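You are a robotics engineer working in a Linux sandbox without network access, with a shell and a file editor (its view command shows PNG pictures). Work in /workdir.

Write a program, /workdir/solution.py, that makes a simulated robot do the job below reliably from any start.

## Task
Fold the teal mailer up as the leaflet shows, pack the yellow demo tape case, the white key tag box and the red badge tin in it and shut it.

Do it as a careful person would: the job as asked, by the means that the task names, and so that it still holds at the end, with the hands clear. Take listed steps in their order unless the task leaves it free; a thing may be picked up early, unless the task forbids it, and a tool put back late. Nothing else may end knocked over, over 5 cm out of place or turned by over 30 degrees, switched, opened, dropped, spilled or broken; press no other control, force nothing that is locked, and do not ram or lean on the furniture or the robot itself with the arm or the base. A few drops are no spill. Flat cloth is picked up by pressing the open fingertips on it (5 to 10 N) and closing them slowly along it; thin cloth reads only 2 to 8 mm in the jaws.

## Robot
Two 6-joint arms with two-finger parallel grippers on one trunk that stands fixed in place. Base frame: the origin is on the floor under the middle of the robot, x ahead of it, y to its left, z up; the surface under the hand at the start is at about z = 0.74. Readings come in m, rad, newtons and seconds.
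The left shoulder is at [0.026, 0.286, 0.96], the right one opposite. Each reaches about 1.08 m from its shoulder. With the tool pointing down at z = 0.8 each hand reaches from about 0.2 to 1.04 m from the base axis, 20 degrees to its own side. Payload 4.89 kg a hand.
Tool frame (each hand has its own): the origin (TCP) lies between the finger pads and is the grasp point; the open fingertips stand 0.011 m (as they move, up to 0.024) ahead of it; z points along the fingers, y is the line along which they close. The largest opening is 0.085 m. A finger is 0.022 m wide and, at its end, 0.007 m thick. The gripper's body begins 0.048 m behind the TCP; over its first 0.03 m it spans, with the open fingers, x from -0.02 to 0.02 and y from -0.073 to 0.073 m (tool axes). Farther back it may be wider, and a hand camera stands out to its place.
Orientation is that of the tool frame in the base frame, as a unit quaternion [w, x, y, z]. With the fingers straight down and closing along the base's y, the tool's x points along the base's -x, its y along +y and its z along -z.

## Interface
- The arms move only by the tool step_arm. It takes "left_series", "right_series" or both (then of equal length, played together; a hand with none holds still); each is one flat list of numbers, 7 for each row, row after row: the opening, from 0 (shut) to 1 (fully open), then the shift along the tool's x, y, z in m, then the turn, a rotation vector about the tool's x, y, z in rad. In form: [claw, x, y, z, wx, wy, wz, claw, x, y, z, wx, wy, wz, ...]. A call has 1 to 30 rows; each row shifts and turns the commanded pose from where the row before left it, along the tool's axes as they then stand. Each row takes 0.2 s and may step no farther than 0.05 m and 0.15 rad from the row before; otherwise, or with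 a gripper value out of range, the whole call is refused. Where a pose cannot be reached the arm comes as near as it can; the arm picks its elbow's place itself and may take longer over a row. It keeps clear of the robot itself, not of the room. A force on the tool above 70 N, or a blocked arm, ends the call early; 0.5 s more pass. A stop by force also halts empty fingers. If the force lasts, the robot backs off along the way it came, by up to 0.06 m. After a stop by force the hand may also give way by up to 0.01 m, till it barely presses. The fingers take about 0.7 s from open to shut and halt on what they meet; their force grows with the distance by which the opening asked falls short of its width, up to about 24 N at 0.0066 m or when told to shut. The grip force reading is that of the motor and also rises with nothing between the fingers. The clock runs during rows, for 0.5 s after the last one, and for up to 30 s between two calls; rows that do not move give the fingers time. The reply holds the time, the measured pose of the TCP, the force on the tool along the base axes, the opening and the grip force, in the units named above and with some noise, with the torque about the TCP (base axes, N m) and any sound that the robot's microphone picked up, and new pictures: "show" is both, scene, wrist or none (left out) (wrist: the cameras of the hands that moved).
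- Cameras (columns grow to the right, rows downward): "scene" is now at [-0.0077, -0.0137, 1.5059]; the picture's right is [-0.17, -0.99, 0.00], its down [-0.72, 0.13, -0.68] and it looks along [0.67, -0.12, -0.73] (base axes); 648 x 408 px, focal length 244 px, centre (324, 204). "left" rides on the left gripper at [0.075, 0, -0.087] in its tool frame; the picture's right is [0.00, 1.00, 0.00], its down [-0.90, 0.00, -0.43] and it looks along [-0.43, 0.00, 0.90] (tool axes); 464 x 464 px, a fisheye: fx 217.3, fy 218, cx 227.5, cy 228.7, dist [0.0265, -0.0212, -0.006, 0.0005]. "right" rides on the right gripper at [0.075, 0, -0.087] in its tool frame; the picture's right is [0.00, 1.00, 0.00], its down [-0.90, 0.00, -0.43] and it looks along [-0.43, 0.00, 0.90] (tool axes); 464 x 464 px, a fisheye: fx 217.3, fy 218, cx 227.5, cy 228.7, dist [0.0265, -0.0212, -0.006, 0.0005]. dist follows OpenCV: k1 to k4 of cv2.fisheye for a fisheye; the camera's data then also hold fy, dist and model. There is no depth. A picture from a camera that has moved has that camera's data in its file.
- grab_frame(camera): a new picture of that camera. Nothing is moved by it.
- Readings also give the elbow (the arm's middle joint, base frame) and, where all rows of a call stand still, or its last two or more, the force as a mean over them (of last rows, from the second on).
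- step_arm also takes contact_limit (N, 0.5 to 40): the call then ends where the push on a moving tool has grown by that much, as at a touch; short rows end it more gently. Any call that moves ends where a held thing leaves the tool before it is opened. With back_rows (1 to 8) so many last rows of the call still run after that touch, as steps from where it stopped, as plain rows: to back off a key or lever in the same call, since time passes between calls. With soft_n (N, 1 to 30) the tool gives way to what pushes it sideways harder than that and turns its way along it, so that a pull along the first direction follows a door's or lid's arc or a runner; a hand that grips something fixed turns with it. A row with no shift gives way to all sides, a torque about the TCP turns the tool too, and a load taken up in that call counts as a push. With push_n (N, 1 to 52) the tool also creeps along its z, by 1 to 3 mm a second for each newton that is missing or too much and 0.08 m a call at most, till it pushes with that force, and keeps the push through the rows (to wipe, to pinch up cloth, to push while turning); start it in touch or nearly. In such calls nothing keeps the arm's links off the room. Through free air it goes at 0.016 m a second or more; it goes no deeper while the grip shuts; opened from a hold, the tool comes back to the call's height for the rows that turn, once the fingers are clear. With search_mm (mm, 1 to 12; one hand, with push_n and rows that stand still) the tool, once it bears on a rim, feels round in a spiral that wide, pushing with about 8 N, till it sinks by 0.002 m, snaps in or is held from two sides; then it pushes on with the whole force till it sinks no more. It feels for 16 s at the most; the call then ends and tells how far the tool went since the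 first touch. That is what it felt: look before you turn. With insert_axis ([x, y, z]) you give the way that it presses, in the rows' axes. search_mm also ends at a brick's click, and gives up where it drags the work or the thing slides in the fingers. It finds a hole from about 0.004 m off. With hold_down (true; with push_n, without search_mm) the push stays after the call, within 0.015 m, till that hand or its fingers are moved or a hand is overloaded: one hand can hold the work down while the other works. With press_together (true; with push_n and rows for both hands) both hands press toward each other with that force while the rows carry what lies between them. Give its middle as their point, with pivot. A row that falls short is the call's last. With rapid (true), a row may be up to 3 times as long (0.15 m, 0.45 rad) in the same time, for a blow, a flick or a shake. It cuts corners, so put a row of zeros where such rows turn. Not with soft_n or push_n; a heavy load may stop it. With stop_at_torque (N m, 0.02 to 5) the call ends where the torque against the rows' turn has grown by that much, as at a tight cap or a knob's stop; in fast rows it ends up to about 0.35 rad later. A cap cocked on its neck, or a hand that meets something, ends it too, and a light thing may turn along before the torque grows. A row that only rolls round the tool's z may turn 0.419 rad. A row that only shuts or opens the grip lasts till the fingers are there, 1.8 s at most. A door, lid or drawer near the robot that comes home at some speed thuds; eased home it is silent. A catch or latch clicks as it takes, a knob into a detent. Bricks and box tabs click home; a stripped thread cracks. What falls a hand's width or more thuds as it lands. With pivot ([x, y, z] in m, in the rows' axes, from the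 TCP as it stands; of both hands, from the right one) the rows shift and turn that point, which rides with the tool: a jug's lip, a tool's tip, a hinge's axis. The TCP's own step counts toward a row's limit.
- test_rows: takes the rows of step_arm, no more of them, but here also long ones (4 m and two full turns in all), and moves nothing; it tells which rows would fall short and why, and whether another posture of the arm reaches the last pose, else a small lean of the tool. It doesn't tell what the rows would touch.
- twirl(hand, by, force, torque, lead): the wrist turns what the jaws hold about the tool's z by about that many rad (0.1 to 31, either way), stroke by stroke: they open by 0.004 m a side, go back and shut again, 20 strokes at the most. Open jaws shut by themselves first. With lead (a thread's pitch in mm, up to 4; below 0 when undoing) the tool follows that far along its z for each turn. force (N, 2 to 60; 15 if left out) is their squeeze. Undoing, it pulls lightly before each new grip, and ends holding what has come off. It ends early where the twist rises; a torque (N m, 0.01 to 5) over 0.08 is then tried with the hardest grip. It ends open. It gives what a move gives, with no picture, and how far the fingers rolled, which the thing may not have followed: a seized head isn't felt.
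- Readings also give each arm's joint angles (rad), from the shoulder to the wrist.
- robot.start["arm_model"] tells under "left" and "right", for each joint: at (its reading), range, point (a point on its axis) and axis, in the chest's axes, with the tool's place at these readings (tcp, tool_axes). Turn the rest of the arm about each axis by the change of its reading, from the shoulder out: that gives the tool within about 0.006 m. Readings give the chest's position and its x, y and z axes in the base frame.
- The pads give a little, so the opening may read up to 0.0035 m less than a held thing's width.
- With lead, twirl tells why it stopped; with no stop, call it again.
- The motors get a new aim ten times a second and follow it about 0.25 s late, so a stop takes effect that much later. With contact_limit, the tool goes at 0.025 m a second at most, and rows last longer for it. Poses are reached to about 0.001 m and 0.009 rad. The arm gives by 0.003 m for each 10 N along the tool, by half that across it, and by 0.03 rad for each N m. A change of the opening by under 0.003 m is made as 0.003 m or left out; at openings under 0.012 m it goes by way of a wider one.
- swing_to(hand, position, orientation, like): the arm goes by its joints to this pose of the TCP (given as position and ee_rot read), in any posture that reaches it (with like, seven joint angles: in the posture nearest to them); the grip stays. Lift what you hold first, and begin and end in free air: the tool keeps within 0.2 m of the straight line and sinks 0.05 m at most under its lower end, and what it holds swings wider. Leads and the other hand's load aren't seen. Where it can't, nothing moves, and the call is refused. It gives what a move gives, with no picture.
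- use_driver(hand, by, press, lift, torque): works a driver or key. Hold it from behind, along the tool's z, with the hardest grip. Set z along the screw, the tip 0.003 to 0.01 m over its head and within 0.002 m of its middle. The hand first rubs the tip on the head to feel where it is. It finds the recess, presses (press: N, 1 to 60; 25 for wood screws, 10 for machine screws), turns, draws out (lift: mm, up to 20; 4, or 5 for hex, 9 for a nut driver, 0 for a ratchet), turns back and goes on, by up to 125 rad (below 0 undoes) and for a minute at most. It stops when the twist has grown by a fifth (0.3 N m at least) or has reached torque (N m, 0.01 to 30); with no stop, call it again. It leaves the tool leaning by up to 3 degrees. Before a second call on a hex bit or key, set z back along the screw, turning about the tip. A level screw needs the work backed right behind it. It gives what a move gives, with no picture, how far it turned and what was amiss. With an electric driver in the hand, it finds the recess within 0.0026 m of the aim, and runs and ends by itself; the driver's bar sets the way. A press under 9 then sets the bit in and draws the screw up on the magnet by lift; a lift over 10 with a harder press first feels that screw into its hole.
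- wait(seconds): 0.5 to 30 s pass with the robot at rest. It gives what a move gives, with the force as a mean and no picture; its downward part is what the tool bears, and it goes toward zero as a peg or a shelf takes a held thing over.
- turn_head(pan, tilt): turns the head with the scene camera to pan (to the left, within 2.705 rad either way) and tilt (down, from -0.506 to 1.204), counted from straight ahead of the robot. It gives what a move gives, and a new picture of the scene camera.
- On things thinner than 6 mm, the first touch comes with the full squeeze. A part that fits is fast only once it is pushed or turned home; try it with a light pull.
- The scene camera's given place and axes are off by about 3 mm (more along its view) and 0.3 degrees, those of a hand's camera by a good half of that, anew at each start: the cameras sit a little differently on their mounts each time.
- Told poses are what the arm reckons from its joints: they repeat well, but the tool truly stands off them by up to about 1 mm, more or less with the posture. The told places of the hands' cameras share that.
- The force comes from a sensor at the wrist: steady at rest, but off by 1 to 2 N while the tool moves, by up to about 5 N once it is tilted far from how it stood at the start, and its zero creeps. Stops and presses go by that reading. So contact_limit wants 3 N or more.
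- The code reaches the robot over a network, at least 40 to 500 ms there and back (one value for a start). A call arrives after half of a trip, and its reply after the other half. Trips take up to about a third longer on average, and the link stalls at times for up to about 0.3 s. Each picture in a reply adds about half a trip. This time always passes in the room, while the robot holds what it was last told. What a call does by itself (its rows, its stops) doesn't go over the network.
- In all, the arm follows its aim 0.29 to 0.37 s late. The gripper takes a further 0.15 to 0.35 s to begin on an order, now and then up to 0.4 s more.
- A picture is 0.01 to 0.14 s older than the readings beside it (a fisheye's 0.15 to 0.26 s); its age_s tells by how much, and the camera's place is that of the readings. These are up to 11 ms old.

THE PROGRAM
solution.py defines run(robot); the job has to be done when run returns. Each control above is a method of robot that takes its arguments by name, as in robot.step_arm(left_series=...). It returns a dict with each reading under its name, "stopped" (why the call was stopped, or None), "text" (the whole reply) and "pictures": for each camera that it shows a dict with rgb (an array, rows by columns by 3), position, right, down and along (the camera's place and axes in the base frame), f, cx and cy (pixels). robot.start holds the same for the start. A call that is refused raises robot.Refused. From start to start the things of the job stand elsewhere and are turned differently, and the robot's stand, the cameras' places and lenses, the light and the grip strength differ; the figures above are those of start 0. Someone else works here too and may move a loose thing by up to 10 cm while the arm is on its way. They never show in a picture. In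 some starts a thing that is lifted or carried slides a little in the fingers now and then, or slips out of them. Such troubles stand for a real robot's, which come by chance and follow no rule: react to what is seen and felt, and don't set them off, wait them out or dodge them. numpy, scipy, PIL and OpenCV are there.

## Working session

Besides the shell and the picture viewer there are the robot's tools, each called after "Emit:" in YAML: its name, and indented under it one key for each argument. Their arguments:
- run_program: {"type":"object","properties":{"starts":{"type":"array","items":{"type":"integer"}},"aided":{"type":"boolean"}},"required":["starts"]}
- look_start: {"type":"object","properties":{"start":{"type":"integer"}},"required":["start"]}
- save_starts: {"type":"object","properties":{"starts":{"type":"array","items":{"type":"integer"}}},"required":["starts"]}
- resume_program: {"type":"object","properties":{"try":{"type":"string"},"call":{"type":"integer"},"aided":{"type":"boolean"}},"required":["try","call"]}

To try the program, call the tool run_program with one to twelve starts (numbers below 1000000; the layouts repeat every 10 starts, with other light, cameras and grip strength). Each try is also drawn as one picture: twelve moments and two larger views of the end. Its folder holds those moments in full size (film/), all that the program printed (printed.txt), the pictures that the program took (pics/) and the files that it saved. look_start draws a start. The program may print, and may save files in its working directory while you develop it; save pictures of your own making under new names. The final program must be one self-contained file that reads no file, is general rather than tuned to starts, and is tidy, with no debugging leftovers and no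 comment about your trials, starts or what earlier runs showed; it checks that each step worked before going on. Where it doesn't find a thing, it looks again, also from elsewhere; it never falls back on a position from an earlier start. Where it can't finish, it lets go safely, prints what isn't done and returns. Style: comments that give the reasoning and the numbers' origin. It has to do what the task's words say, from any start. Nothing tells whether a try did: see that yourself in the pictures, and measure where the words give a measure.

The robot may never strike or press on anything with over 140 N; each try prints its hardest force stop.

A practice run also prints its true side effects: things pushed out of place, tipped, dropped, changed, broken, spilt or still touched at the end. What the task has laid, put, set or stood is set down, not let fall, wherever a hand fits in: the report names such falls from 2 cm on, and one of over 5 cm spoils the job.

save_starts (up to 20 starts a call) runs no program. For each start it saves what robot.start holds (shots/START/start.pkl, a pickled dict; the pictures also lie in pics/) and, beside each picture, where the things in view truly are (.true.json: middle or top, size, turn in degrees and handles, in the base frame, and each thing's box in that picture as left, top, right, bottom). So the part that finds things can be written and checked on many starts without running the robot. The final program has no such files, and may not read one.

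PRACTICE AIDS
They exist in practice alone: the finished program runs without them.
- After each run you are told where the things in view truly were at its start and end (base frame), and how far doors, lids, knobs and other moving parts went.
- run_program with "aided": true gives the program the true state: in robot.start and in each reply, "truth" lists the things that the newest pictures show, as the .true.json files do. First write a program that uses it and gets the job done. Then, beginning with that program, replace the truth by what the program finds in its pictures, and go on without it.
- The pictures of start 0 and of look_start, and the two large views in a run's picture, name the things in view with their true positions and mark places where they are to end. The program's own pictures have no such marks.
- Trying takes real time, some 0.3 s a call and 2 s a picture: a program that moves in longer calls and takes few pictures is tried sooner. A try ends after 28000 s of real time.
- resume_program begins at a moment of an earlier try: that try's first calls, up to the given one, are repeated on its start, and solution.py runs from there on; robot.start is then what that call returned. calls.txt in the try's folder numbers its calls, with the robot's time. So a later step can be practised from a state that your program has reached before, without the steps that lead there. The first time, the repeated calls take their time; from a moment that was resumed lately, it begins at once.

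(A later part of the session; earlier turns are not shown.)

```bash
cd /workdir && cat lib.py && cat solution.py
```

```text
import numpy as np, pickle, os, re
from scipy.spatial.transform import Rotation as Rot
np.set_printoptions(precision=1,suppress=True,linewidth=200)
A=np.array
import builtins
def print(*a):
    with open('log.txt','a') as f: builtins.print(*a,file=f)
def cs(a): return np.cos(np.radians(a))
def sn(a): return np.sin(np.radians(a))
def R_of(q): return Rot.from_quat([q[1],q[2],q[3],q[0]]).as_matrix()
def q_of(R):
    q=Rot.from_matrix(R).as_quat(); return [float(q[3]),float(q[0]),float(q[1]),float(q[2])]
def rot(ax,a): return Rot.from_euler(ax,a,degrees=True).as_matrix()
def unit(v): v=A(v,float); return v/np.linalg.norm(v)
def tipz(g):
    """fingertip ahead of TCP (mm) at opening g (0..1)"""
    y=-5.7+42.7*g
    return 11+np.sqrt(57.5**2-y*y)-44
def ori(cam=-90,lean=0,to=0):
    """fingers down, camera on the side of azimuth cam (deg from +u), body leaned by lean toward azimuth to"""
    x=A([np.cos(np.radians(cam)),np.sin(np.radians(cam)),0]);z=A([0,0,-1.])
    R=np.stack([x,np.cross(z,x),z],1)
    ax=A([-np.sin(np.radians(to)),np.cos(np.radians(to)),0])
    return Rot.from_rotvec(ax*np.radians(lean)).as_matrix()@R
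SHORT={'teal mailer ':'','right ':'R','left ':'L','front ':'F','back ':'B','outer wall':'out','inner wall':'in','wall top':'top','lid wing':'wing','tuck flap':'flap'}
class Rig:
    def __init__(s,robot):
        s.r=robot; s.last=robot.start; s.cmd={}; s.g={}; s.T={}; s.n=0; s.carry=False; s.held={}
        for h in ('left','right'):
            s.sync(h); s.g[h]=min(1,max(0,s.last[h+'_finger_gap']/0.085))
            if s.g[h]<0.02: s.g[h]=0
        s.fake='Fake' in str(robot); s.O=np.zeros(3); s.B=np.eye(3)
        s.take(robot.start)
    def ang(s,n): return s.T.get('teal mailer '+n,{}).get('now',90) if not s.fake else 90
    def take(s,r):
        for t in r.get('truth',[]) or []: s.T[t['name']]=t
    def sync(s,h):
        s.cmd[h]=(A(s.last[h+'_position']),R_of(s.last[h+'_ee_rot']))
    def frame(s,c,yaw):
        s.O=A([c[0],c[1],0.74]); s.B=rot('z',yaw)
    def frame_truth(s):
        t=s.T['teal mailer']; 
        ax=s.T.get('teal mailer front wall')
        s.frame(t['centre'],t['yaw'])
    def W(s,p,R,g):
        """tip (mm, box frame) -> TCP pose in base"""
        Rw=s.B@R
        return s.O+s.B@A(p,float)/1000-Rw[:,2]*tipz(g)/1000,Rw
    def tip(s,h,cmd=False):
        p,R=s.cmd[h] if cmd else (A(s.last[h+'_position']),R_of(s.last[h+'_ee_rot']))
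        return s.B.T@((p-s.O)*1000+R[:,2]*tipz(s.g[h]))
    def Rb(s,h): return s.B.T@s.cmd[h][1]
    def F(s,h): return s.B.T@A(s.last[h+'_contact_force'])
    def rows(s,h,wps,step,turn):
        p0,R0=s.cmd[h]; g0=s.g[h]; out=[]
        for wp in wps:
            p,R=wp[0],wp[1]; g=wp[2] if len(wp)>2 else g0
            p,R=s.W(p,R,g)
            rv=Rot.from_matrix(R0.T@R).as_rotvec()
            n=int(max(1,np.ceil(np.linalg.norm(p-p0)/(step/1000)-1e-6),np.ceil(np.linalg.norm(rv)/turn)))
            for i in range(1,n+1):
                out.append((p0+(p-p0)*i/n,R0@Rot.from_rotvec(rv*i/n).as_matrix(),g))
            p0,R0,g0=p,R,g
        return out
    def lead(s,h,wp):
        p0,R0=s.cmd[h]; p,R,g=wp; rv=Rot.from_matrix(R0.T@R).as_rotvec()
        n=int(max(1,np.ceil(np.linalg.norm(p-p0)/0.04),np.ceil(np.linalg.norm(rv)/0.14)))
        return [(p0+(p-p0)*i/n,R0@Rot.from_rotvec(rv*i/n).as_matrix(),g) for i in range(1,n+1)]
    def series(s,h,poses):
        p0,R0=s.cmd[h]; out=[]
        for p,R,g in poses:
            out+=[g,*(R0.T@(p-p0)),*Rot.from_matrix(R0.T@R).as_rotvec()]
            p0,R0=p,R
        return [float(x) for x in out]
    def go(s,left=None,right=None,step=45,turn=0.14,still=0,quiet=False,**kw):
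        for h,w in (('left',left),('right',right)):
            if w and s.held.get(h): s.release(h)
        P={h:s.rows(h,w,step,turn) for h,w in (('left',left),('right',right)) if w}
        n=max(len(v) for v in P.values())+still
        for h in P: P[h]+=[P[h][-1]]*(n-len(P[h]))
        i=-30
        while i+30<n:
            i+=30
            a={h+'_series':s.series(h,P[h][i:i+30]) for h in P}
            s.last=s.r.step_arm(**a,**kw); s.take(s.last); s.n+=1
            if s.last['stopped'] and 'left the tool' in s.last['text'] and not s.carry:
                k=int(re.search(r'in row (\d+)',s.last['text']).group(1))
                for h in P: s.sync(h)
                near=min(range(i,min(n,i+k)),key=lambda j:sum(np.linalg.norm(P[h][j][0]-s.cmd[h][0]) for h in P))
                lead={h:s.lead(h,P[h][near]) for h in P}; m=max(len(v) for v in lead.values())
                for h in P: P[h]=lead[h]+[lead[h][-1]]*(m-len(lead[h]))+P[h][near+1:]
                n=len(P[h]); i=-30; continue
            for h in P:
                p,R,g=P[h][i:i+30][-1]; s.cmd[h]=(p,R); s.g[h]=g
            short='short' in s.last['text'] or 'reach' in s.last['text']
            if s.last['stopped'] or short or 'push_n' in kw:
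                for h in P: s.sync(h)
            if s.last['stopped'] or short: break
        for h in P:
            off=np.linalg.norm(s.tip(h)-s.tip(h,1))
            if off>2.5 and np.linalg.norm(s.F(h))<5: print('   drift',h,s.tip(h)-s.tip(h,1))
        if not quiet:
            print('#%d'%s.n,' | '.join('%s %s F %s'%(h[0],s.tip(h),s.F(h))+(' gap %.1f'%(s.last[h+'_finger_gap']*1000) if s.last[h+'_finger_gap']>0.0005 else '') for h in P),s.extra())
        if short: raise RuntimeError(s.extra())
        return s.last
    def extra(s):
        return ' ; '.join(l for l in s.last['text'].split('\n') if not l.startswith(('left_','right_','clock','chest','head pan','left joints allow','right joints allow')))[:150]
    def look(s,cams=('scene',),tag='',only=None):
        seen={}
        for c in cams:
            r=s.r.grab_frame(camera=c); s.take(r); s.n+=1
            for t in r.get('truth',[]) or []: seen[t['name']]=t
        o=[]
        for n,t in sorted(seen.items()):
            if 'now' in t:
                for k,v in SHORT.items(): n=n.replace(k,v)
                if (only is None and abs(t['now'])>0.5) or (only and n in only): o.append('%s %.0f'%(n,t['now']))
        m=seen.get('teal mailer')
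        if m: o.append('box %s yaw %s tilt %s'%(s.B.T@(A(m['centre'])-s.O)*1000,m['yaw'],m['tilt']))
        print('   #%d'%s.n,tag,', '.join(o))
        return r
    def hold(s,h,n=10):
        s.last=s.r.step_arm(**{h+'_series':[s.g[h],0,0,0,0,0,0]*6},push_n=n,hold_down=True,insert_axis=[float(x) for x in s.cmd[h][1].T@A([0,0,-1.])]); s.n+=1; s.sync(h)
        print('#%d hold'%s.n,h,s.tip(h),s.F(h),s.extra()); s.held[h]=True
    def release(s,h):
        s.held[h]=False
        for _ in range(5):
            up=s.cmd[h][1].T@A([0,0,0.011 if s.last[h+'_finger_gap']<0.001 else min(0.006,max(0.001,s.F(h)[2]/6000))]); z=s.tip(h)[2]
            s.last=s.r.step_arm(**{h+'_series':[s.g[h],*map(float,up),0,0,0]*2+[s.g[h],0,0,0,0,0,0]}); s.n+=1; s.sync(h)
            if not s.last['stopped'] and s.F(h)[2]<4: break
        print('#%d release'%s.n,h,s.tip(h),s.F(h),s.extra())
    def push(s,h,d,n,limit=12,k=3.0):
        """move along d until the push reaches n newtons"""
        d=unit(d); went=0
        for _ in range(12):
            f=-s.F(h)@d
            if f>n-1 or went>=limit or s.fake: break
            x=min(3.5,max(1.0,(n-f)/k)); went+=x
            s.go(**{h:[(s.tip(h,1)+d*x,s.Rb(h))]},still=2,quiet=True)
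        print('#%d push'%s.n,h,'went %.1f'%went,s.tip(h),s.F(h))
    def press(s,h,p,R,g=0,n=18,above=16):
        s.go(**{h:[((p[0],p[1],above),R,g)]},quiet=True)
        s.go(**{h:[((p[0],p[1],0),R,g)]},step=2,contact_limit=4,quiet=True)
        s.hold(h,n)
def aim(body,cam):
    """tool with its body along `body` from the tip, camera as near as can be to side `cam`"""
    z=-unit(body); x=A(cam,float); x=unit(x-z*(x@z))
    return np.stack([x,np.cross(z,x),z],1)
def slerp(R0,R1,t): return R0@Rot.from_rotvec(Rot.from_matrix(R0.T@R1).as_rotvec()*np.clip(t,0,1)).as_matrix()
def against(P,n,R,g=0):
    """tip position at which the fingertips' end touches, at P, a face with outward normal n"""
    n=unit(n); hy=42.6*g+7.5
    c=R[:,0]*11*np.clip(4*(R[:,0]@n),-1,1)+R[:,1]*hy*np.clip(4*(R[:,1]@n),-1,1)
    p=A(P,float)+c
    return p+n*(11*abs(R[:,0]@n)+hy*abs(R[:,1]@n)-c@n)
import sys; sys.path.insert(0,'/workdir')
from steps import *
def run(robot):
    g=Rig(robot)
    drag(g); back_wall(g); front_wall(g)
    leave(g,'right'); grip_front(g,'left'); ears(g,'right')
    leave(g,'left'); grip_front(g,'right'); ears(g,'left')
    pull(g,'right',-20); upright(g,'left'); side_wall(g,'left')
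    leave(g,'right'); grip_front(g,'left'); side_wall(g,'right')
```

```bash
cd /workdir && cat steps.py
```

```text
from lib import *
IN=38
def target(g):
    b=g.T.get('order board') or {'centre':A(g.T['red badge tin']['centre'])-[0.01,0,0]}
    ex=round((b['centre'][0]-0.2)/0.05)*0.05
    return (ex+IN/1000,b['centre'][1]-0.07-0.244-0.03)
AX={'left':A([0.06,0.42]),'right':A([0.06,-0.42])}
def settruth(g,c=None,yaw=None):
    if g.fake and c is not None: g.T['teal mailer']=dict(g.T['teal mailer'],centre=list(c),yaw=yaw)
    t=g.T['teal mailer']; g.frame(t['centre'],t['yaw'])
def touch(g,h,p,R,op=0,above=12,low=-4):
    g.go(**{h:[((p[0],p[1],above),R,op)]},quiet=True)
    g.go(**{h:[((p[0],p[1],low),R,op)]},step=2,contact_limit=3.5,quiet=True)
    return g.tip(h)[2] if not g.fake else 0
def drag(g):
    settruth(g); c1=A(target(g))
    def world(c,yaw,p): return A(c[:2])+rot('z',yaw)[:2,:2]@A(p)/1000
    for k in range(3):
        t=g.T['teal mailer']; c0=A(t['centre'][:2]); y0=t['yaw']
        L=world(c0,y0,(-162,79)); far=np.linalg.norm(L-AX['left'])-0.935
        if far<0: break
        R=ori(-90,12,-80)
        g.go(right=[((-162,79,90),R,0)])
        z=touch(g,'right',(-162,79),R)-0.5
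        Lt=world(c1,-90,(-155,72)); d=unit(Lt-L)*min(far*1.3+0.02,np.linalg.norm(Lt-L)-0.03)
        db=g.B[:2,:2].T@d*1000
        r=A([146,-15.]); turn=-np.degrees((r[0]*db[1]-r[1]*db[0])/(140**2+r@r))
        g.go(right=[((-155,72,z),R),((-155+db[0],72+db[1],z),rot('z',turn)@R)],step=10)
        g.go(right=[((-159+db[0],76+db[1],z+3),rot('z',turn)@R),((-159+db[0],76+db[1],90),rot('z',turn)@R),((0,100,130),ori(-90))])
        g.look(['right'],only=['x'],tag='turn %.0f'%turn)
        settruth(g,world(L+d,y0+turn,(162,-79)),y0+turn)
    Rl=ori(-90,6,-90); Rr=ori(-90)
    g.go(left=[((-162,79,110),Rl,0)],right=[((162,79,110),Rr,0)])
    zl=touch(g,'left',(-162,79),Rl)-0.5; zr=touch(g,'right',(162,79),Rr)-0.5
    print('table',zl,zr)
    Ls=[];Rs=[]
    for t in np.linspace(0,1,9):
        a=y0+(-90-y0)*min(1,t*1.3); c=c0+(c1-c0)*t
        M=rot('z',a-y0); o=g.B.T@A([*(c-c0),0])*1000
        Ls.append((o+M@[-154.5,72,zl],M@Rl)); Rs.append((o+M@[154.5,71.5,zr],M@Rr))
    n=max(np.linalg.norm(Ls[2][0]-Ls[1][0]),np.linalg.norm(Rs[2][0]-Rs[1][0])); m=int(np.ceil(n/8))
    def dense(W): return [W[0]]*3+[(a[0]+(b[0]-a[0])*i/m,slerp(a[1],b[1],i/m)) for a,b in zip(W,W[1:]) for i in range(1,m+1)]
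    g.go(left=dense(Ls),right=dense(Rs),still=2)
    g.frame(c1,-90)
    g.go(left=[((-159,77,zl+2),Rl),((-159,77,110),Rl)],right=[((159,77,zr+2),Rr),((159,77,110),Rr)])
    g.look(['right'],only=['x'])
    t=g.T['teal mailer']
    if not g.fake:
        assert np.linalg.norm(A(t['centre'][:2])-c1)<0.006 and abs(t['yaw']+90)<2
        g.frame_truth()
def bw(a,r,u,R,off=0):
    n=A([0,sn(a),-cs(a)]); P=A([u,59+r*cs(a),1.4+r*sn(a)])+n*(1.4+off)
    return against(P,n,R)
def fw(a,r,u,R,off=0):
    n=A([0,-sn(a),-cs(a)]); P=A([u,-59-r*cs(a),1.4+r*sn(a)])+n*(1.4+off)
    return against(P,n,R)

FRONT=(0,-1,0)
def back_wall(g,top=154):
    R0=aim((0.9,-0.03,0.43),(0,0,1)); R2=aim((0.45,0.35,0.82),(-1,0,0))
    Rl=aim((-0.25,-0.7,1),FRONT); Rs=aim((-0.25,-0.5,1),FRONT)
    g.go(left=[((-20,-115,110),Rs,0),((-20,-115,14),Rs,0)],right=[((125,280,120),R0,0),((110,280,18),R0,0)])
    g.go(left=[((-20,-115,-17),Rs,0)],step=4,still=2)
    g.go(right=[((45,280,18),R0,0)],step=12)
    g.go(left=[((-20,-115,14),Rs,0)],step=5)
    g.go(left=[((-20,-100,50),Rs,0),((10,-5,45),Rl,0)])
    g.press('left',(10,-5),Rl,0,32,above=22)
    def lift(a,r=218,u=45):
        R=slerp(R0,R2,(a-70)/45)
        return (bw(a,r,u,R),R)
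    g.go(right=[lift(a) for a in range(10,121,10)],step=15,still=6); g.look()
    g.go(right=[lift(a) for a in range(110,49,-10)],step=20)
    def over(a): return (bw(a,60,-15,R2),R2)
    Rh=aim((-0.3,-0.1,1),(-1,0,0))
    g.go(left=[((-30,-30,60),Rl),((-160,-3,45),Rh)])
    g.press('left',(-158,-3),Rh,0,38,above=18); g.look()
    g.go(right=[lift(a) for a in range(60,101,10)]+[lift(108,218,40),lift(114,190,30),lift(116,130,15),lift(118,60,-10)],step=15); g.look()
    g.go(right=[over(a) for a in range(120,141,10)],step=6); g.look()
    g.go(right=[over(a) for a in (147,top)],step=4,still=2); g.look()
    g.go(right=[over(a) for a in (top+3,)],step=4,still=2); g.look()
    g.r.wait(seconds=6)
    g.go(right=[over(a) for a in (145,135,125,115)]+[((10,90,62),R2),((60,140,70),R2),((220,130,140),R2)],step=12); g.look()
def front_wall(g,top=150):
    F0=aim((-0.3,-0.65,1),FRONT); F1=aim((-0.3,-0.45,1),FRONT); F2=aim((-0.35,-0.25,1),FRONT)
    Rh=aim((0.3,0,1),FRONT)
    g.go(left=[((-170,-100,120),aim((-0.3,-0.2,1),(-1,-1,0))),((-100,-160,80),F0),((-35,-160,40),F0)],right=[((240,20,140),Rh,0)])
    g.go(right=[((90,22,110),Rh,0)])
    g.press('right',(58,24),Rh,0,30,above=20)
    g.go(left=[((-35,-150,-22),F0),((-35,-126,-24),F0)],step=15)
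    W=[]
    for a in range(0,91,10):
        R=slerp(F0,F1,(a-40)/50); W.append((fw(a,58,-30,R,max(0,55-a)/3.5),R))
    g.go(left=W,step=8); g.look()
    def over(a):
        R=slerp(F1,F2,(a-90)/50); return (fw(a,58,-30,R),R)
    g.go(left=[over(a) for a in (100,110,120,130,140,top)],step=6,still=2); g.look()
    g.r.wait(seconds=6)
    g.go(left=[over(a) for a in range(140,69,-15)]+[((-35,-115,70),F1),((-60,-115,120),F1)],step=12); g.look(['scene','right','left'])

def SU(h): return 1 if h=='right' else -1
def ear_path(su,sv,wall):
    """fingertip path round the ear's hinge; su: side, sv: -1 front, +1 back"""
    R=aim((su,0,0.95),FRONT)
    up=A([0,sv*cs(wall),sn(wall)]); inw=A([0,-sv*sn(wall),cs(wall)]); out=A([su,0,0.])
    def at(e,r=44,off=0):
        d=out*cs(e)+inw*sn(e); n=out*sn(e)-inw*cs(e)
        P=A([su*90.5,sv*59,1.4])+up*15+d*r+n*(1.4+off)
        return (against(P,n,R),R)
    return R,at
def ears(g,h,top=152):
    su=SU(h)
    for sv in (-1,1):
        R,at=ear_path(su,sv,90 if sv<0 else 85); p=at(-22,44,10)[0]
        g.go(**{h:[((su*215,0,110),R,0),((su*200,p[1],80),R),(p,R)]})
        nm=['RL'[h=='left']+'FB'[sv>0]+'ear','FB'[sv>0]+'wall']
        g.go(**{h:[at(e) for e in range(-15,61,15)]},step=8); pass
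        g.go(**{h:[at(e) for e in list(range(75,top-5,15))+[top]]},step=8); pass
        g.r.wait(seconds=6)
        g.go(**{h:[at(e) for e in range(top-15,70,-15)]+[((su*150,sv*15,50),R)]},step=12); g.look(['scene','left','right'])
    g.go(**{h:[((su*215,0,110),R,0)]})
def upright(g,h):
    su=SU(h); R=aim((su,0,0.95),FRONT)
    g.go(**{h:[((su*215,60,150),R,0),((su*195,150,145),R),((su*120,150,140),R)]})
    g.go(**{h:[((su*120,100,140),R)]},step=15)
    g.go(**{h:[((su*120,59,140),R)]},step=5,still=2); g.look(['scene','left','right'])
    g.go(**{h:[((su*120,80,140),R)]},step=3)
    g.go(**{h:[((su*130,100,140),R),((su*200,100,150),R),((su*220,0,140),R)]}); g.look(['scene','left','right'])
def grip_front(g,h):
    su=SU(h); R=aim((su*0.3,0,1),(su,0,0))
    g.go(**{h:[((su*75,-62,140),R,0.5),((su*45,-62,90),R,0.5),((su*33,-60,46),R,0.5)]})
    g.go(**{h:[((su*33,-59,46),R,0)]},still=4)
    g.look(['scene','left','right'])
    if not g.fake: g.frame_truth()
def leave(g,h):
    su=SU(h)
    if g.held.get(h): g.release(h)
    p=g.tip(h,1); R=g.Rb(h); op=0
    if abs(p[1]+59)<12: op=0.4; g.go(**{h:[(p+[0,0,1],R,op)]},still=3)
    g.go(**{h:[(p-R[:,2]*70,R,op),((su*220,-20,140),R,op)]})
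def side_wall(g,h):
    su=SU(h)
    def tool(lean): return aim((su*sn(lean),0,cs(lean)),FRONT)
    def lift(a,r,v):
        R=tool(52-a*0.08); n=A([su*sn(a),0,-cs(a)])
        return (against(A([su*(93.3+r*cs(a)),v,1.4+r*sn(a)])+n*1.4,n,R),R,0)
    def finger(u,w,lean,gap):
        """inner finger's pad edge at (u,w)"""
        R=tool(lean); return (A([su*(u+gap/2*cs(lean)),0,w-gap/2*sn(lean)]),R,gap/85)
    R=tool(52)
    g.go(**{h:[((su*275,-55,60),R,0),((su*262,-55,-24),R),((su*230,-52,-24),R)]},step=25)
    g.go(**{h:[lift(a,133,min(0,-45+max(0,a-20))) for a in range(0,91,10)]},step=10)
    g.go(**{h:[finger(82,132,45,0),finger(68,125,42,0),finger(52,112,38,0)]},step=8)
    g.go(**{h:[finger(52,112,38,x) for x in (15,30,45,60,68)]},step=8,still=2)
    g.go(**{h:[finger(39,94,30,68),finger(34,74,20,68)]},step=6)
    g.go(**{h:[finger(33,59,12,66),finger(37,45,5,60),finger(41,38,0,56)]},step=5,still=2); g.look(['scene','left','right'])
    g.go(**{h:[finger(97-x,38,0,x) for x in range(52,19,-4)]},still=2); g.look(['scene','left','right'])
    g.go(**{h:[finger(95-x,38,0,x) for x in (17,14)]},still=5); g.look(['scene','left','right'])
    g.go(**{h:[finger(89.8,38,0,0)]},still=6); g.look(['scene','left','right'])
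    g.hold(h,25); g.look(['scene','left','right'])
    g.release(h)
    g.go(**{h:[finger(89.8-20,39,0,40)]},still=4); g.look(['scene','left','right'])
    nm='right' if su>0 else 'left'
    assert g.fake or g.ang(nm+' inner wall')+g.ang(nm+' wall top')>172
    g.go(**{h:[finger(89.8-20,110,0,40),((su*220,-20,140),tool(20))]})
    g.look(['scene','left','right'])
def pull(g,h,dv):
    g.go(**{h:[(g.tip(h,1)+[0,dv,0],g.Rb(h))]},step=6,still=1)
    g.O=g.O+g.B@A([0,dv,0])/1000
    g.look(['scene','left','right'])
    if not g.fake: g.frame_truth()
```

```bash
cd /workdir && cat geo.py kin.py dry.py tools/vw.py tools/sheet.py
```

```text
import numpy as np
from kin import rod
A=np.array
TH=2.8
def mir(P,su=1,sv=1): return [(su*u,sv*v) for u,v in P]
EAR=[(90.5,62.5),(142,62.5),(146,66),(146,111.5),(121,126),(90.5,127)]
WING=[(82,134),(92,135),(105,141),(120,152),(133,166),(144,182),(144,215),(82,238)]
PAN={'base':(None,None,None,[(-93.3,-59),(93.3,-59),(93.3,59),(-93.3,59)]),
 'Fwall':('base',(0,-59),(0,-1),[(-90.5,-59),(90.5,-59),(90.5,-130),(-90.5,-130)]),
 'Bwall':('base',(0,59),(0,1),[(-90.5,59),(90.5,59),(90.5,130.3),(-90.5,130.3)]),
 'lid':('Bwall',(0,130.3),(0,1),[(-82,130.3),(82,130.3),(82,245),(-82,245)]),
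 'flap':('lid',(0,245),(0,1),[(-77.5,245),(77.5,245),(77.5,293),(72.5,305),(60.5,310),(-60.5,310),(-72.5,305),(-77.5,293)])}
for S,s in (('R',1),('L',-1)):
    PAN[S+'Fear']=('Fwall',(s*90.5,0),(s,0),mir(EAR,s,-1))
    PAN[S+'Bear']=('Bwall',(s*90.5,0),(s,0),mir(EAR,s,1))
    PAN[S+'wing']=('lid',(s*82,0),(s,0),mir(WING,s))
    PAN[S+'out']=('base',(s*93.3,0),(s,0),mir([(93.3,-60.5),(164.3,-60.5),(164.3,60.5),(93.3,60.5)],s))
    PAN[S+'top']=(S+'out',(s*164.3,0),(s,0),mir([(164.3,-55.5),(171.3,-55.5),(171.3,55.5),(164.3,55.5)],s))
    PAN[S+'in']=(S+'top',(s*171.3,0),(s,0),mir([(171.3,-55.5),(242,-53.3),(242,53.3),(171.3,55.5)],s))
def frames(ang):
    F={}
    for n,(par,p,d,P) in PAN.items():
        if par is None: F[n]=(np.eye(3),A([0,0,TH/2])); continue
        R=rod(A([d[1],-d[0],0.]),np.radians(ang.get(n,0))); p=A([*p,0.])
        Rp,tp=F[par]; F[n]=(Rp@R,tp+Rp@(p-R@p))
    return F
def sd(P,poly):
    poly=A(poly,float); a=poly; b=np.roll(poly,-1,0); e=b-a
    w=P[:,None,:2]-a; t=np.clip((w*e).sum(-1)/(e*e).sum(-1),0,1)
    d=np.linalg.norm(w-t[...,None]*e,axis=-1).min(1)
    cr=e[:,0]*w[...,1]-e[:,1]*w[...,0]; ins=(cr>=0).all(1)|(cr<=0).all(1)
    d=np.where(ins,-d,d); h=np.abs(P[:,2])-TH/2
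    return np.where((d>0)&(h>0),np.hypot(d,h),np.maximum(d,h))
def tipz(g):
    y=-5.7+42.7*g
    return 11+np.sqrt(57.5**2-y*y)-44
def prism(poly,hx,st=3.):
    poly=A(poly,float); pts=[]
    for a,b in zip(poly,np.roll(poly,-1,0)):
        n=int(np.linalg.norm(b-a)/st)+1
        pts+=[a+(b-a)*i/n for i in range(n)]
    pts=A(pts); xs=np.linspace(-hx,hx,int(2*hx/st)+2)
    return A([(x,*p) for x in xs for p in pts])
def link(a,b,r,hx):
    a=A(a);b=A(b);d=(b-a)/np.linalg.norm(b-a);n=A([-d[1],d[0]])
    return prism([a+r*n,b+r*n,b+r*d,b-r*n,a-r*n,a-r*d],hx)
def cyl(r,z0,z1,st=5):
    return A([(r*np.cos(t),r*np.sin(t),z) for t in np.arange(0,6.28,st/r) for z in np.arange(z0,z1+.1,st)])
_c={}
def grip(g):
    """surface points, relative to the middle of the fingertips, tool axes"""
    g=round(g,2)
    if g in _c: return _c[g]
    y=42.6*g; T=tipz(g); th=0.8*(1-g)
    de=(30.6+31.5*np.cos(th)+4.1*np.sin(th),54.9+31.5*np.sin(th)-4.1*np.cos(th)-138.4-T)
    half={'pad':prism([(y,0),(y+7.5,0),(y+7.5,-37.5),(y,-37.5)],11,2),
      'foll':prism([(y+7.5,-12),(y+13,-18),(y+15,-40),(y+30,-47),(y+30,-56),(y+2,-50),(y+2,-38)],12),
      'spring':link((13.2,-77.5-T),(y+7.7,-44.5),6,19.5),
      'coup':np.vstack([link((y+25.7,-51),de,6,13),link((30.6,-83.5-T),de,7,13)])}
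    o={k:np.vstack([v,v*[1,-1,1]]) for k,v in half.items()}
    o['body']=np.vstack([prism([(-38,-63-T),(38,-63-T),(42,-95-T),(-42,-95-T)],30,4),cyl(39,-142-T,-88-T)])
    o['cam']=prism([(-22,-75-T),(22,-75-T),(22,-120-T),(-22,-120-T)],28,5)+[67,0,0]
    o['wrist']=cyl(42,-300-T,-142-T,8)
    _c[g]=o; return o
def clear(p,R,g,ang,edge=-30,lim=6,other=None):
    F=frames(ang); out=[]
    for k,pts in grip(g).items():
        W=pts@R.T+A(p,float)
        for n,(Rp,tp) in F.items():
            L=(W-tp)@Rp; d=sd(L,PAN[n][3])
            if d.min()<lim: out.append('%s/%s %.0f'%(k,n,d.min()))
        d=np.maximum(W[:,2],edge-W[:,1]).min()
        if d<lim: out.append('%s/table %.0f'%(k,d))
    if other is not None:
        from scipy.spatial import cKDTree
        O=np.vstack(list(grip(other[2]).values()))@other[1].T+A(other[0],float)
        W=np.vstack(list(grip(g).values()))@R.T+A(p,float)
        d=cKDTree(O).query(W[::3])[0].min()
        if d<40: out.append('HANDS %.0f'%d)
    return out
import numpy as np, pickle
from scipy.spatial.transform import Rotation as Rot
A=np.array
def rod(a,t):
    K=A([[0,-a[2],a[1]],[a[2],0,-a[0]],[-a[1],a[0],0]])
    return np.eye(3)+np.sin(t)*K+(1-np.cos(t))*K@K
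class Arm:
    def __init__(s,m):
        k=[0,1,3,4,5,6]
        s.at=A(m['at'])[k]; s.rg=A(m['range'])[k]; s.pt=A(m['point'])[k]+[0,0,0.96]; s.ax=A(m['axis'])[k]
        s.ax/=np.linalg.norm(s.ax,axis=1)[:,None]
        s.tcp=A(m['tcp'])+[0,0,0.96]; s.R=A(m['tool_axes']).T
    def fk(s,q):
        R=np.eye(3);t=np.zeros(3);P=[];X=[]
        for i in range(6):
            P.append(R@s.pt[i]+t);X.append(R@s.ax[i])
            Ri=rod(s.ax[i],q[i]-s.at[i])
            t=t+R@(s.pt[i]-Ri@s.pt[i]);R=R@Ri
        return R@s.tcp+t,R@s.R,A(P),A(X)
    def ik(s,p,R,q):
        q=A(q,float)
        for _ in range(40):
            p0,R0,P,X=s.fk(q)
            e=np.r_[p-p0,0.2*Rot.from_matrix(R@R0.T).as_rotvec()]
            if np.linalg.norm(e)<1e-4: return q,True
            J=np.vstack([np.cross(X,p0-P).T,0.2*X.T])
            dq=J.T@np.linalg.solve(J@J.T+1e-5*np.eye(6),e)
            q=np.clip(q+dq*min(1,0.3/np.abs(dq).max()),s.rg[:,0],s.rg[:,1])
        return q,False
class Reach(Exception): pass
class Fake:
    """dry run: follows the rows kinematically and reports what is out of reach"""
    def __init__(s,start,truth=None):
        import json
        s.start=pickle.load(open(f'/workdir/shots/{start}/start.pkl','rb'))
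        T={}
        for c in ('scene','left','right'):
            for t in json.load(open(f'/workdir/shots/{start}/pics/000_{c}.true.json'))['things']: T[t['name']]=t
        s.start['truth']=list(T.values())
        s.arm={h:Arm(s.start['arm_model'][h]) for h in ('left','right')}
        s.q={h:s.arm[h].at.copy() for h in s.arm}
        s.pose={h:s.arm[h].fk(s.q[h])[:2] for h in s.arm}
        s.g={h:1. for h in s.arm}; s.n=0; s.hist=[]
    def reply(s):
        r=dict(s.start); r['stopped']=None; r['text']=''
        for h in s.arm:
            p,R=s.pose[h]; q=Rot.from_matrix(R).as_quat()
            r[h+'_position']=list(p); r[h+'_ee_rot']=[q[3],*q[:3]]; r[h+'_finger_gap']=s.g[h]*0.085
            r[h+'_joint angles']=list(np.insert(s.q[h],2,0))
        return r
    def step_arm(s,left_series=None,right_series=None,**kw):
        s.n+=1
        S={h:A(v).reshape(-1,7) for h,v in (('left',left_series),('right',right_series)) if v}
        bad={}
        for i in range(len(next(iter(S.values())))):
            for h,v in S.items():
                row=v[i]; p,R=s.pose[h]
                assert np.linalg.norm(row[1:4])<=0.05 and np.linalg.norm(row[4:])<=0.15,(s.n,row)
                s.pose[h]=(p+R@row[1:4],R@Rot.from_rotvec(row[4:]).as_matrix()); s.g[h]=row[0]
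                s.q[h],ok=s.arm[h].ik(*s.pose[h],s.q[h])
                if not ok or s.q[h][2]<0.2 or abs(np.sin(s.q[h][4]))<0.2: bad.setdefault(h,(i,ok,np.round(s.q[h],2).tolist()))
            s.hist.append((s.n,i,{h:(s.q[h].copy(),*s.pose[h],s.g[h]) for h in s.arm}))
        if bad: raise Reach('call %d REACH %s'%(s.n,bad))
        return s.reply()
    def grab_frame(s,camera): s.n+=1; return s.reply()
    def wait(s,seconds): s.n+=1; return s.reply()
import sys,os,traceback; sys.path.insert(0,'/workdir')
import kin, solution
os.makedirs('/tmp/dry',exist_ok=True); os.chdir('/tmp/dry')
for s in sys.argv[1:] or range(10):
    if os.path.exists('log.txt'): os.remove('log.txt')
    try: solution.run(kin.Fake(int(s))); print(s,'ok',end='; ')
    except kin.Reach as e:
        tb=[f for f in traceback.extract_tb(e.__traceback__) if 'steps' in f.filename or 'solution' in f.filename]
        print('\n',s,e,[(f.name,f.lineno) for f in tb])
import numpy as np, cv2, json, sys
def load(path):
    c=json.load(open(path.replace('.png','.json')))
    c={k:(np.array(v) if isinstance(v,list) else v) for k,v in c.items()}
    c['rgb']=cv2.imread(path)[:,:,::-1].copy()
    return c
def project(c,P):
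    d=P-c['position']
    x,y,z=d@c['right'],d@c['down'],d@c['along']
    if c.get('model')=='fisheye':
        r=np.hypot(x,y); th=np.arctan2(r,z); k=c['dist']
        td=th*(1+k[0]*th**2+k[1]*th**4+k[2]*th**6+k[3]*th**8)
        s=td/np.maximum(r,1e-9)
        return np.stack([c['cx']+c['f']*s*x,c['cy']+c['fy']*s*y],-1)
    return np.stack([c['cx']+c['f']*x/z,c['cy']+c['f']*y/z],-1)
def plane(c,O,U,V,ur,vr,res):
    u=np.arange(ur[0],ur[1],res);v=np.arange(vr[1],vr[0],-res)
    P=O+u[None,:,None]*U+v[:,None,None]*V
    px=project(c,P).astype(np.float32)
    return cv2.remap(c['rgb'],px[...,0],px[...,1],cv2.INTER_CUBIC)
def pin(c,fov=90,n=900,d=None):
    a=c['along'] if d is None else d/np.linalg.norm(d)
    r=c['right']-a*(a@c['right']); r/=np.linalg.norm(r); dn=np.cross(a,r)
    t=np.tan(np.radians(fov/2))
    return plane(c,c['position']+a,r,-dn,(-t,t),(-t,t),2*t/n)
def save(p,im): cv2.imwrite(p,np.ascontiguousarray(im[:,:,::-1]))
import sys,glob; sys.path.insert(0,'/workdir/tools')
from vw import *
# sheet.py run pattern... : contact sheet; scene pictures are cropped round the mailer
run=sorted(glob.glob('/workdir/runs/'+sys.argv[1]+'*'))[-1]
fs=sorted(glob.glob(run+'/pics/*.png')); sel=sys.argv[2:]
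if not sel: print([f.split('/')[-1][:-4] for f in fs]); sys.exit()
out=[]
for k in sel:
    if k.startswith('@'):
        i=[int(x) if x else None for x in k[1:].split(':')]
        out+=fs[slice(*i)] if len(i)>1 else [fs[i[0]]]
    else: out+=[f for f in fs if f.split('/')[-1].startswith(k)]
T=[]; S=464 if len(out)>2 else 640
for f in out:
    c=load(f); im=c['rgb']
    if 'scene' in f:
        st=int(run.split('start')[1].split('_')[0])%10
        P=np.array([[.58,.63,.48,.48,.63,.63,.48,.63,.53,.63][st]+0.05,[-.27,-.27,-.22,-.22,-.22,-.22,-.12,-.17,-.07,-.22][st],0.8])
        im=pin(c,40,S,P-c['position'])[:S,:S]
    else: im=cv2.resize(im,(S,S),interpolation=cv2.INTER_CUBIC)
    im=np.ascontiguousarray(im); cv2.putText(im,f.split('/')[-1][:-4],(5,20),0,0.6,(255,255,0),2); T.append(im)
n=min(3,len(T))
while len(T)%n: T.append(T[0]*0)
save('/workdir/pics/s.png',np.vstack([np.hstack(T[i:i+n]) for i in range(0,len(T),n)]))
```

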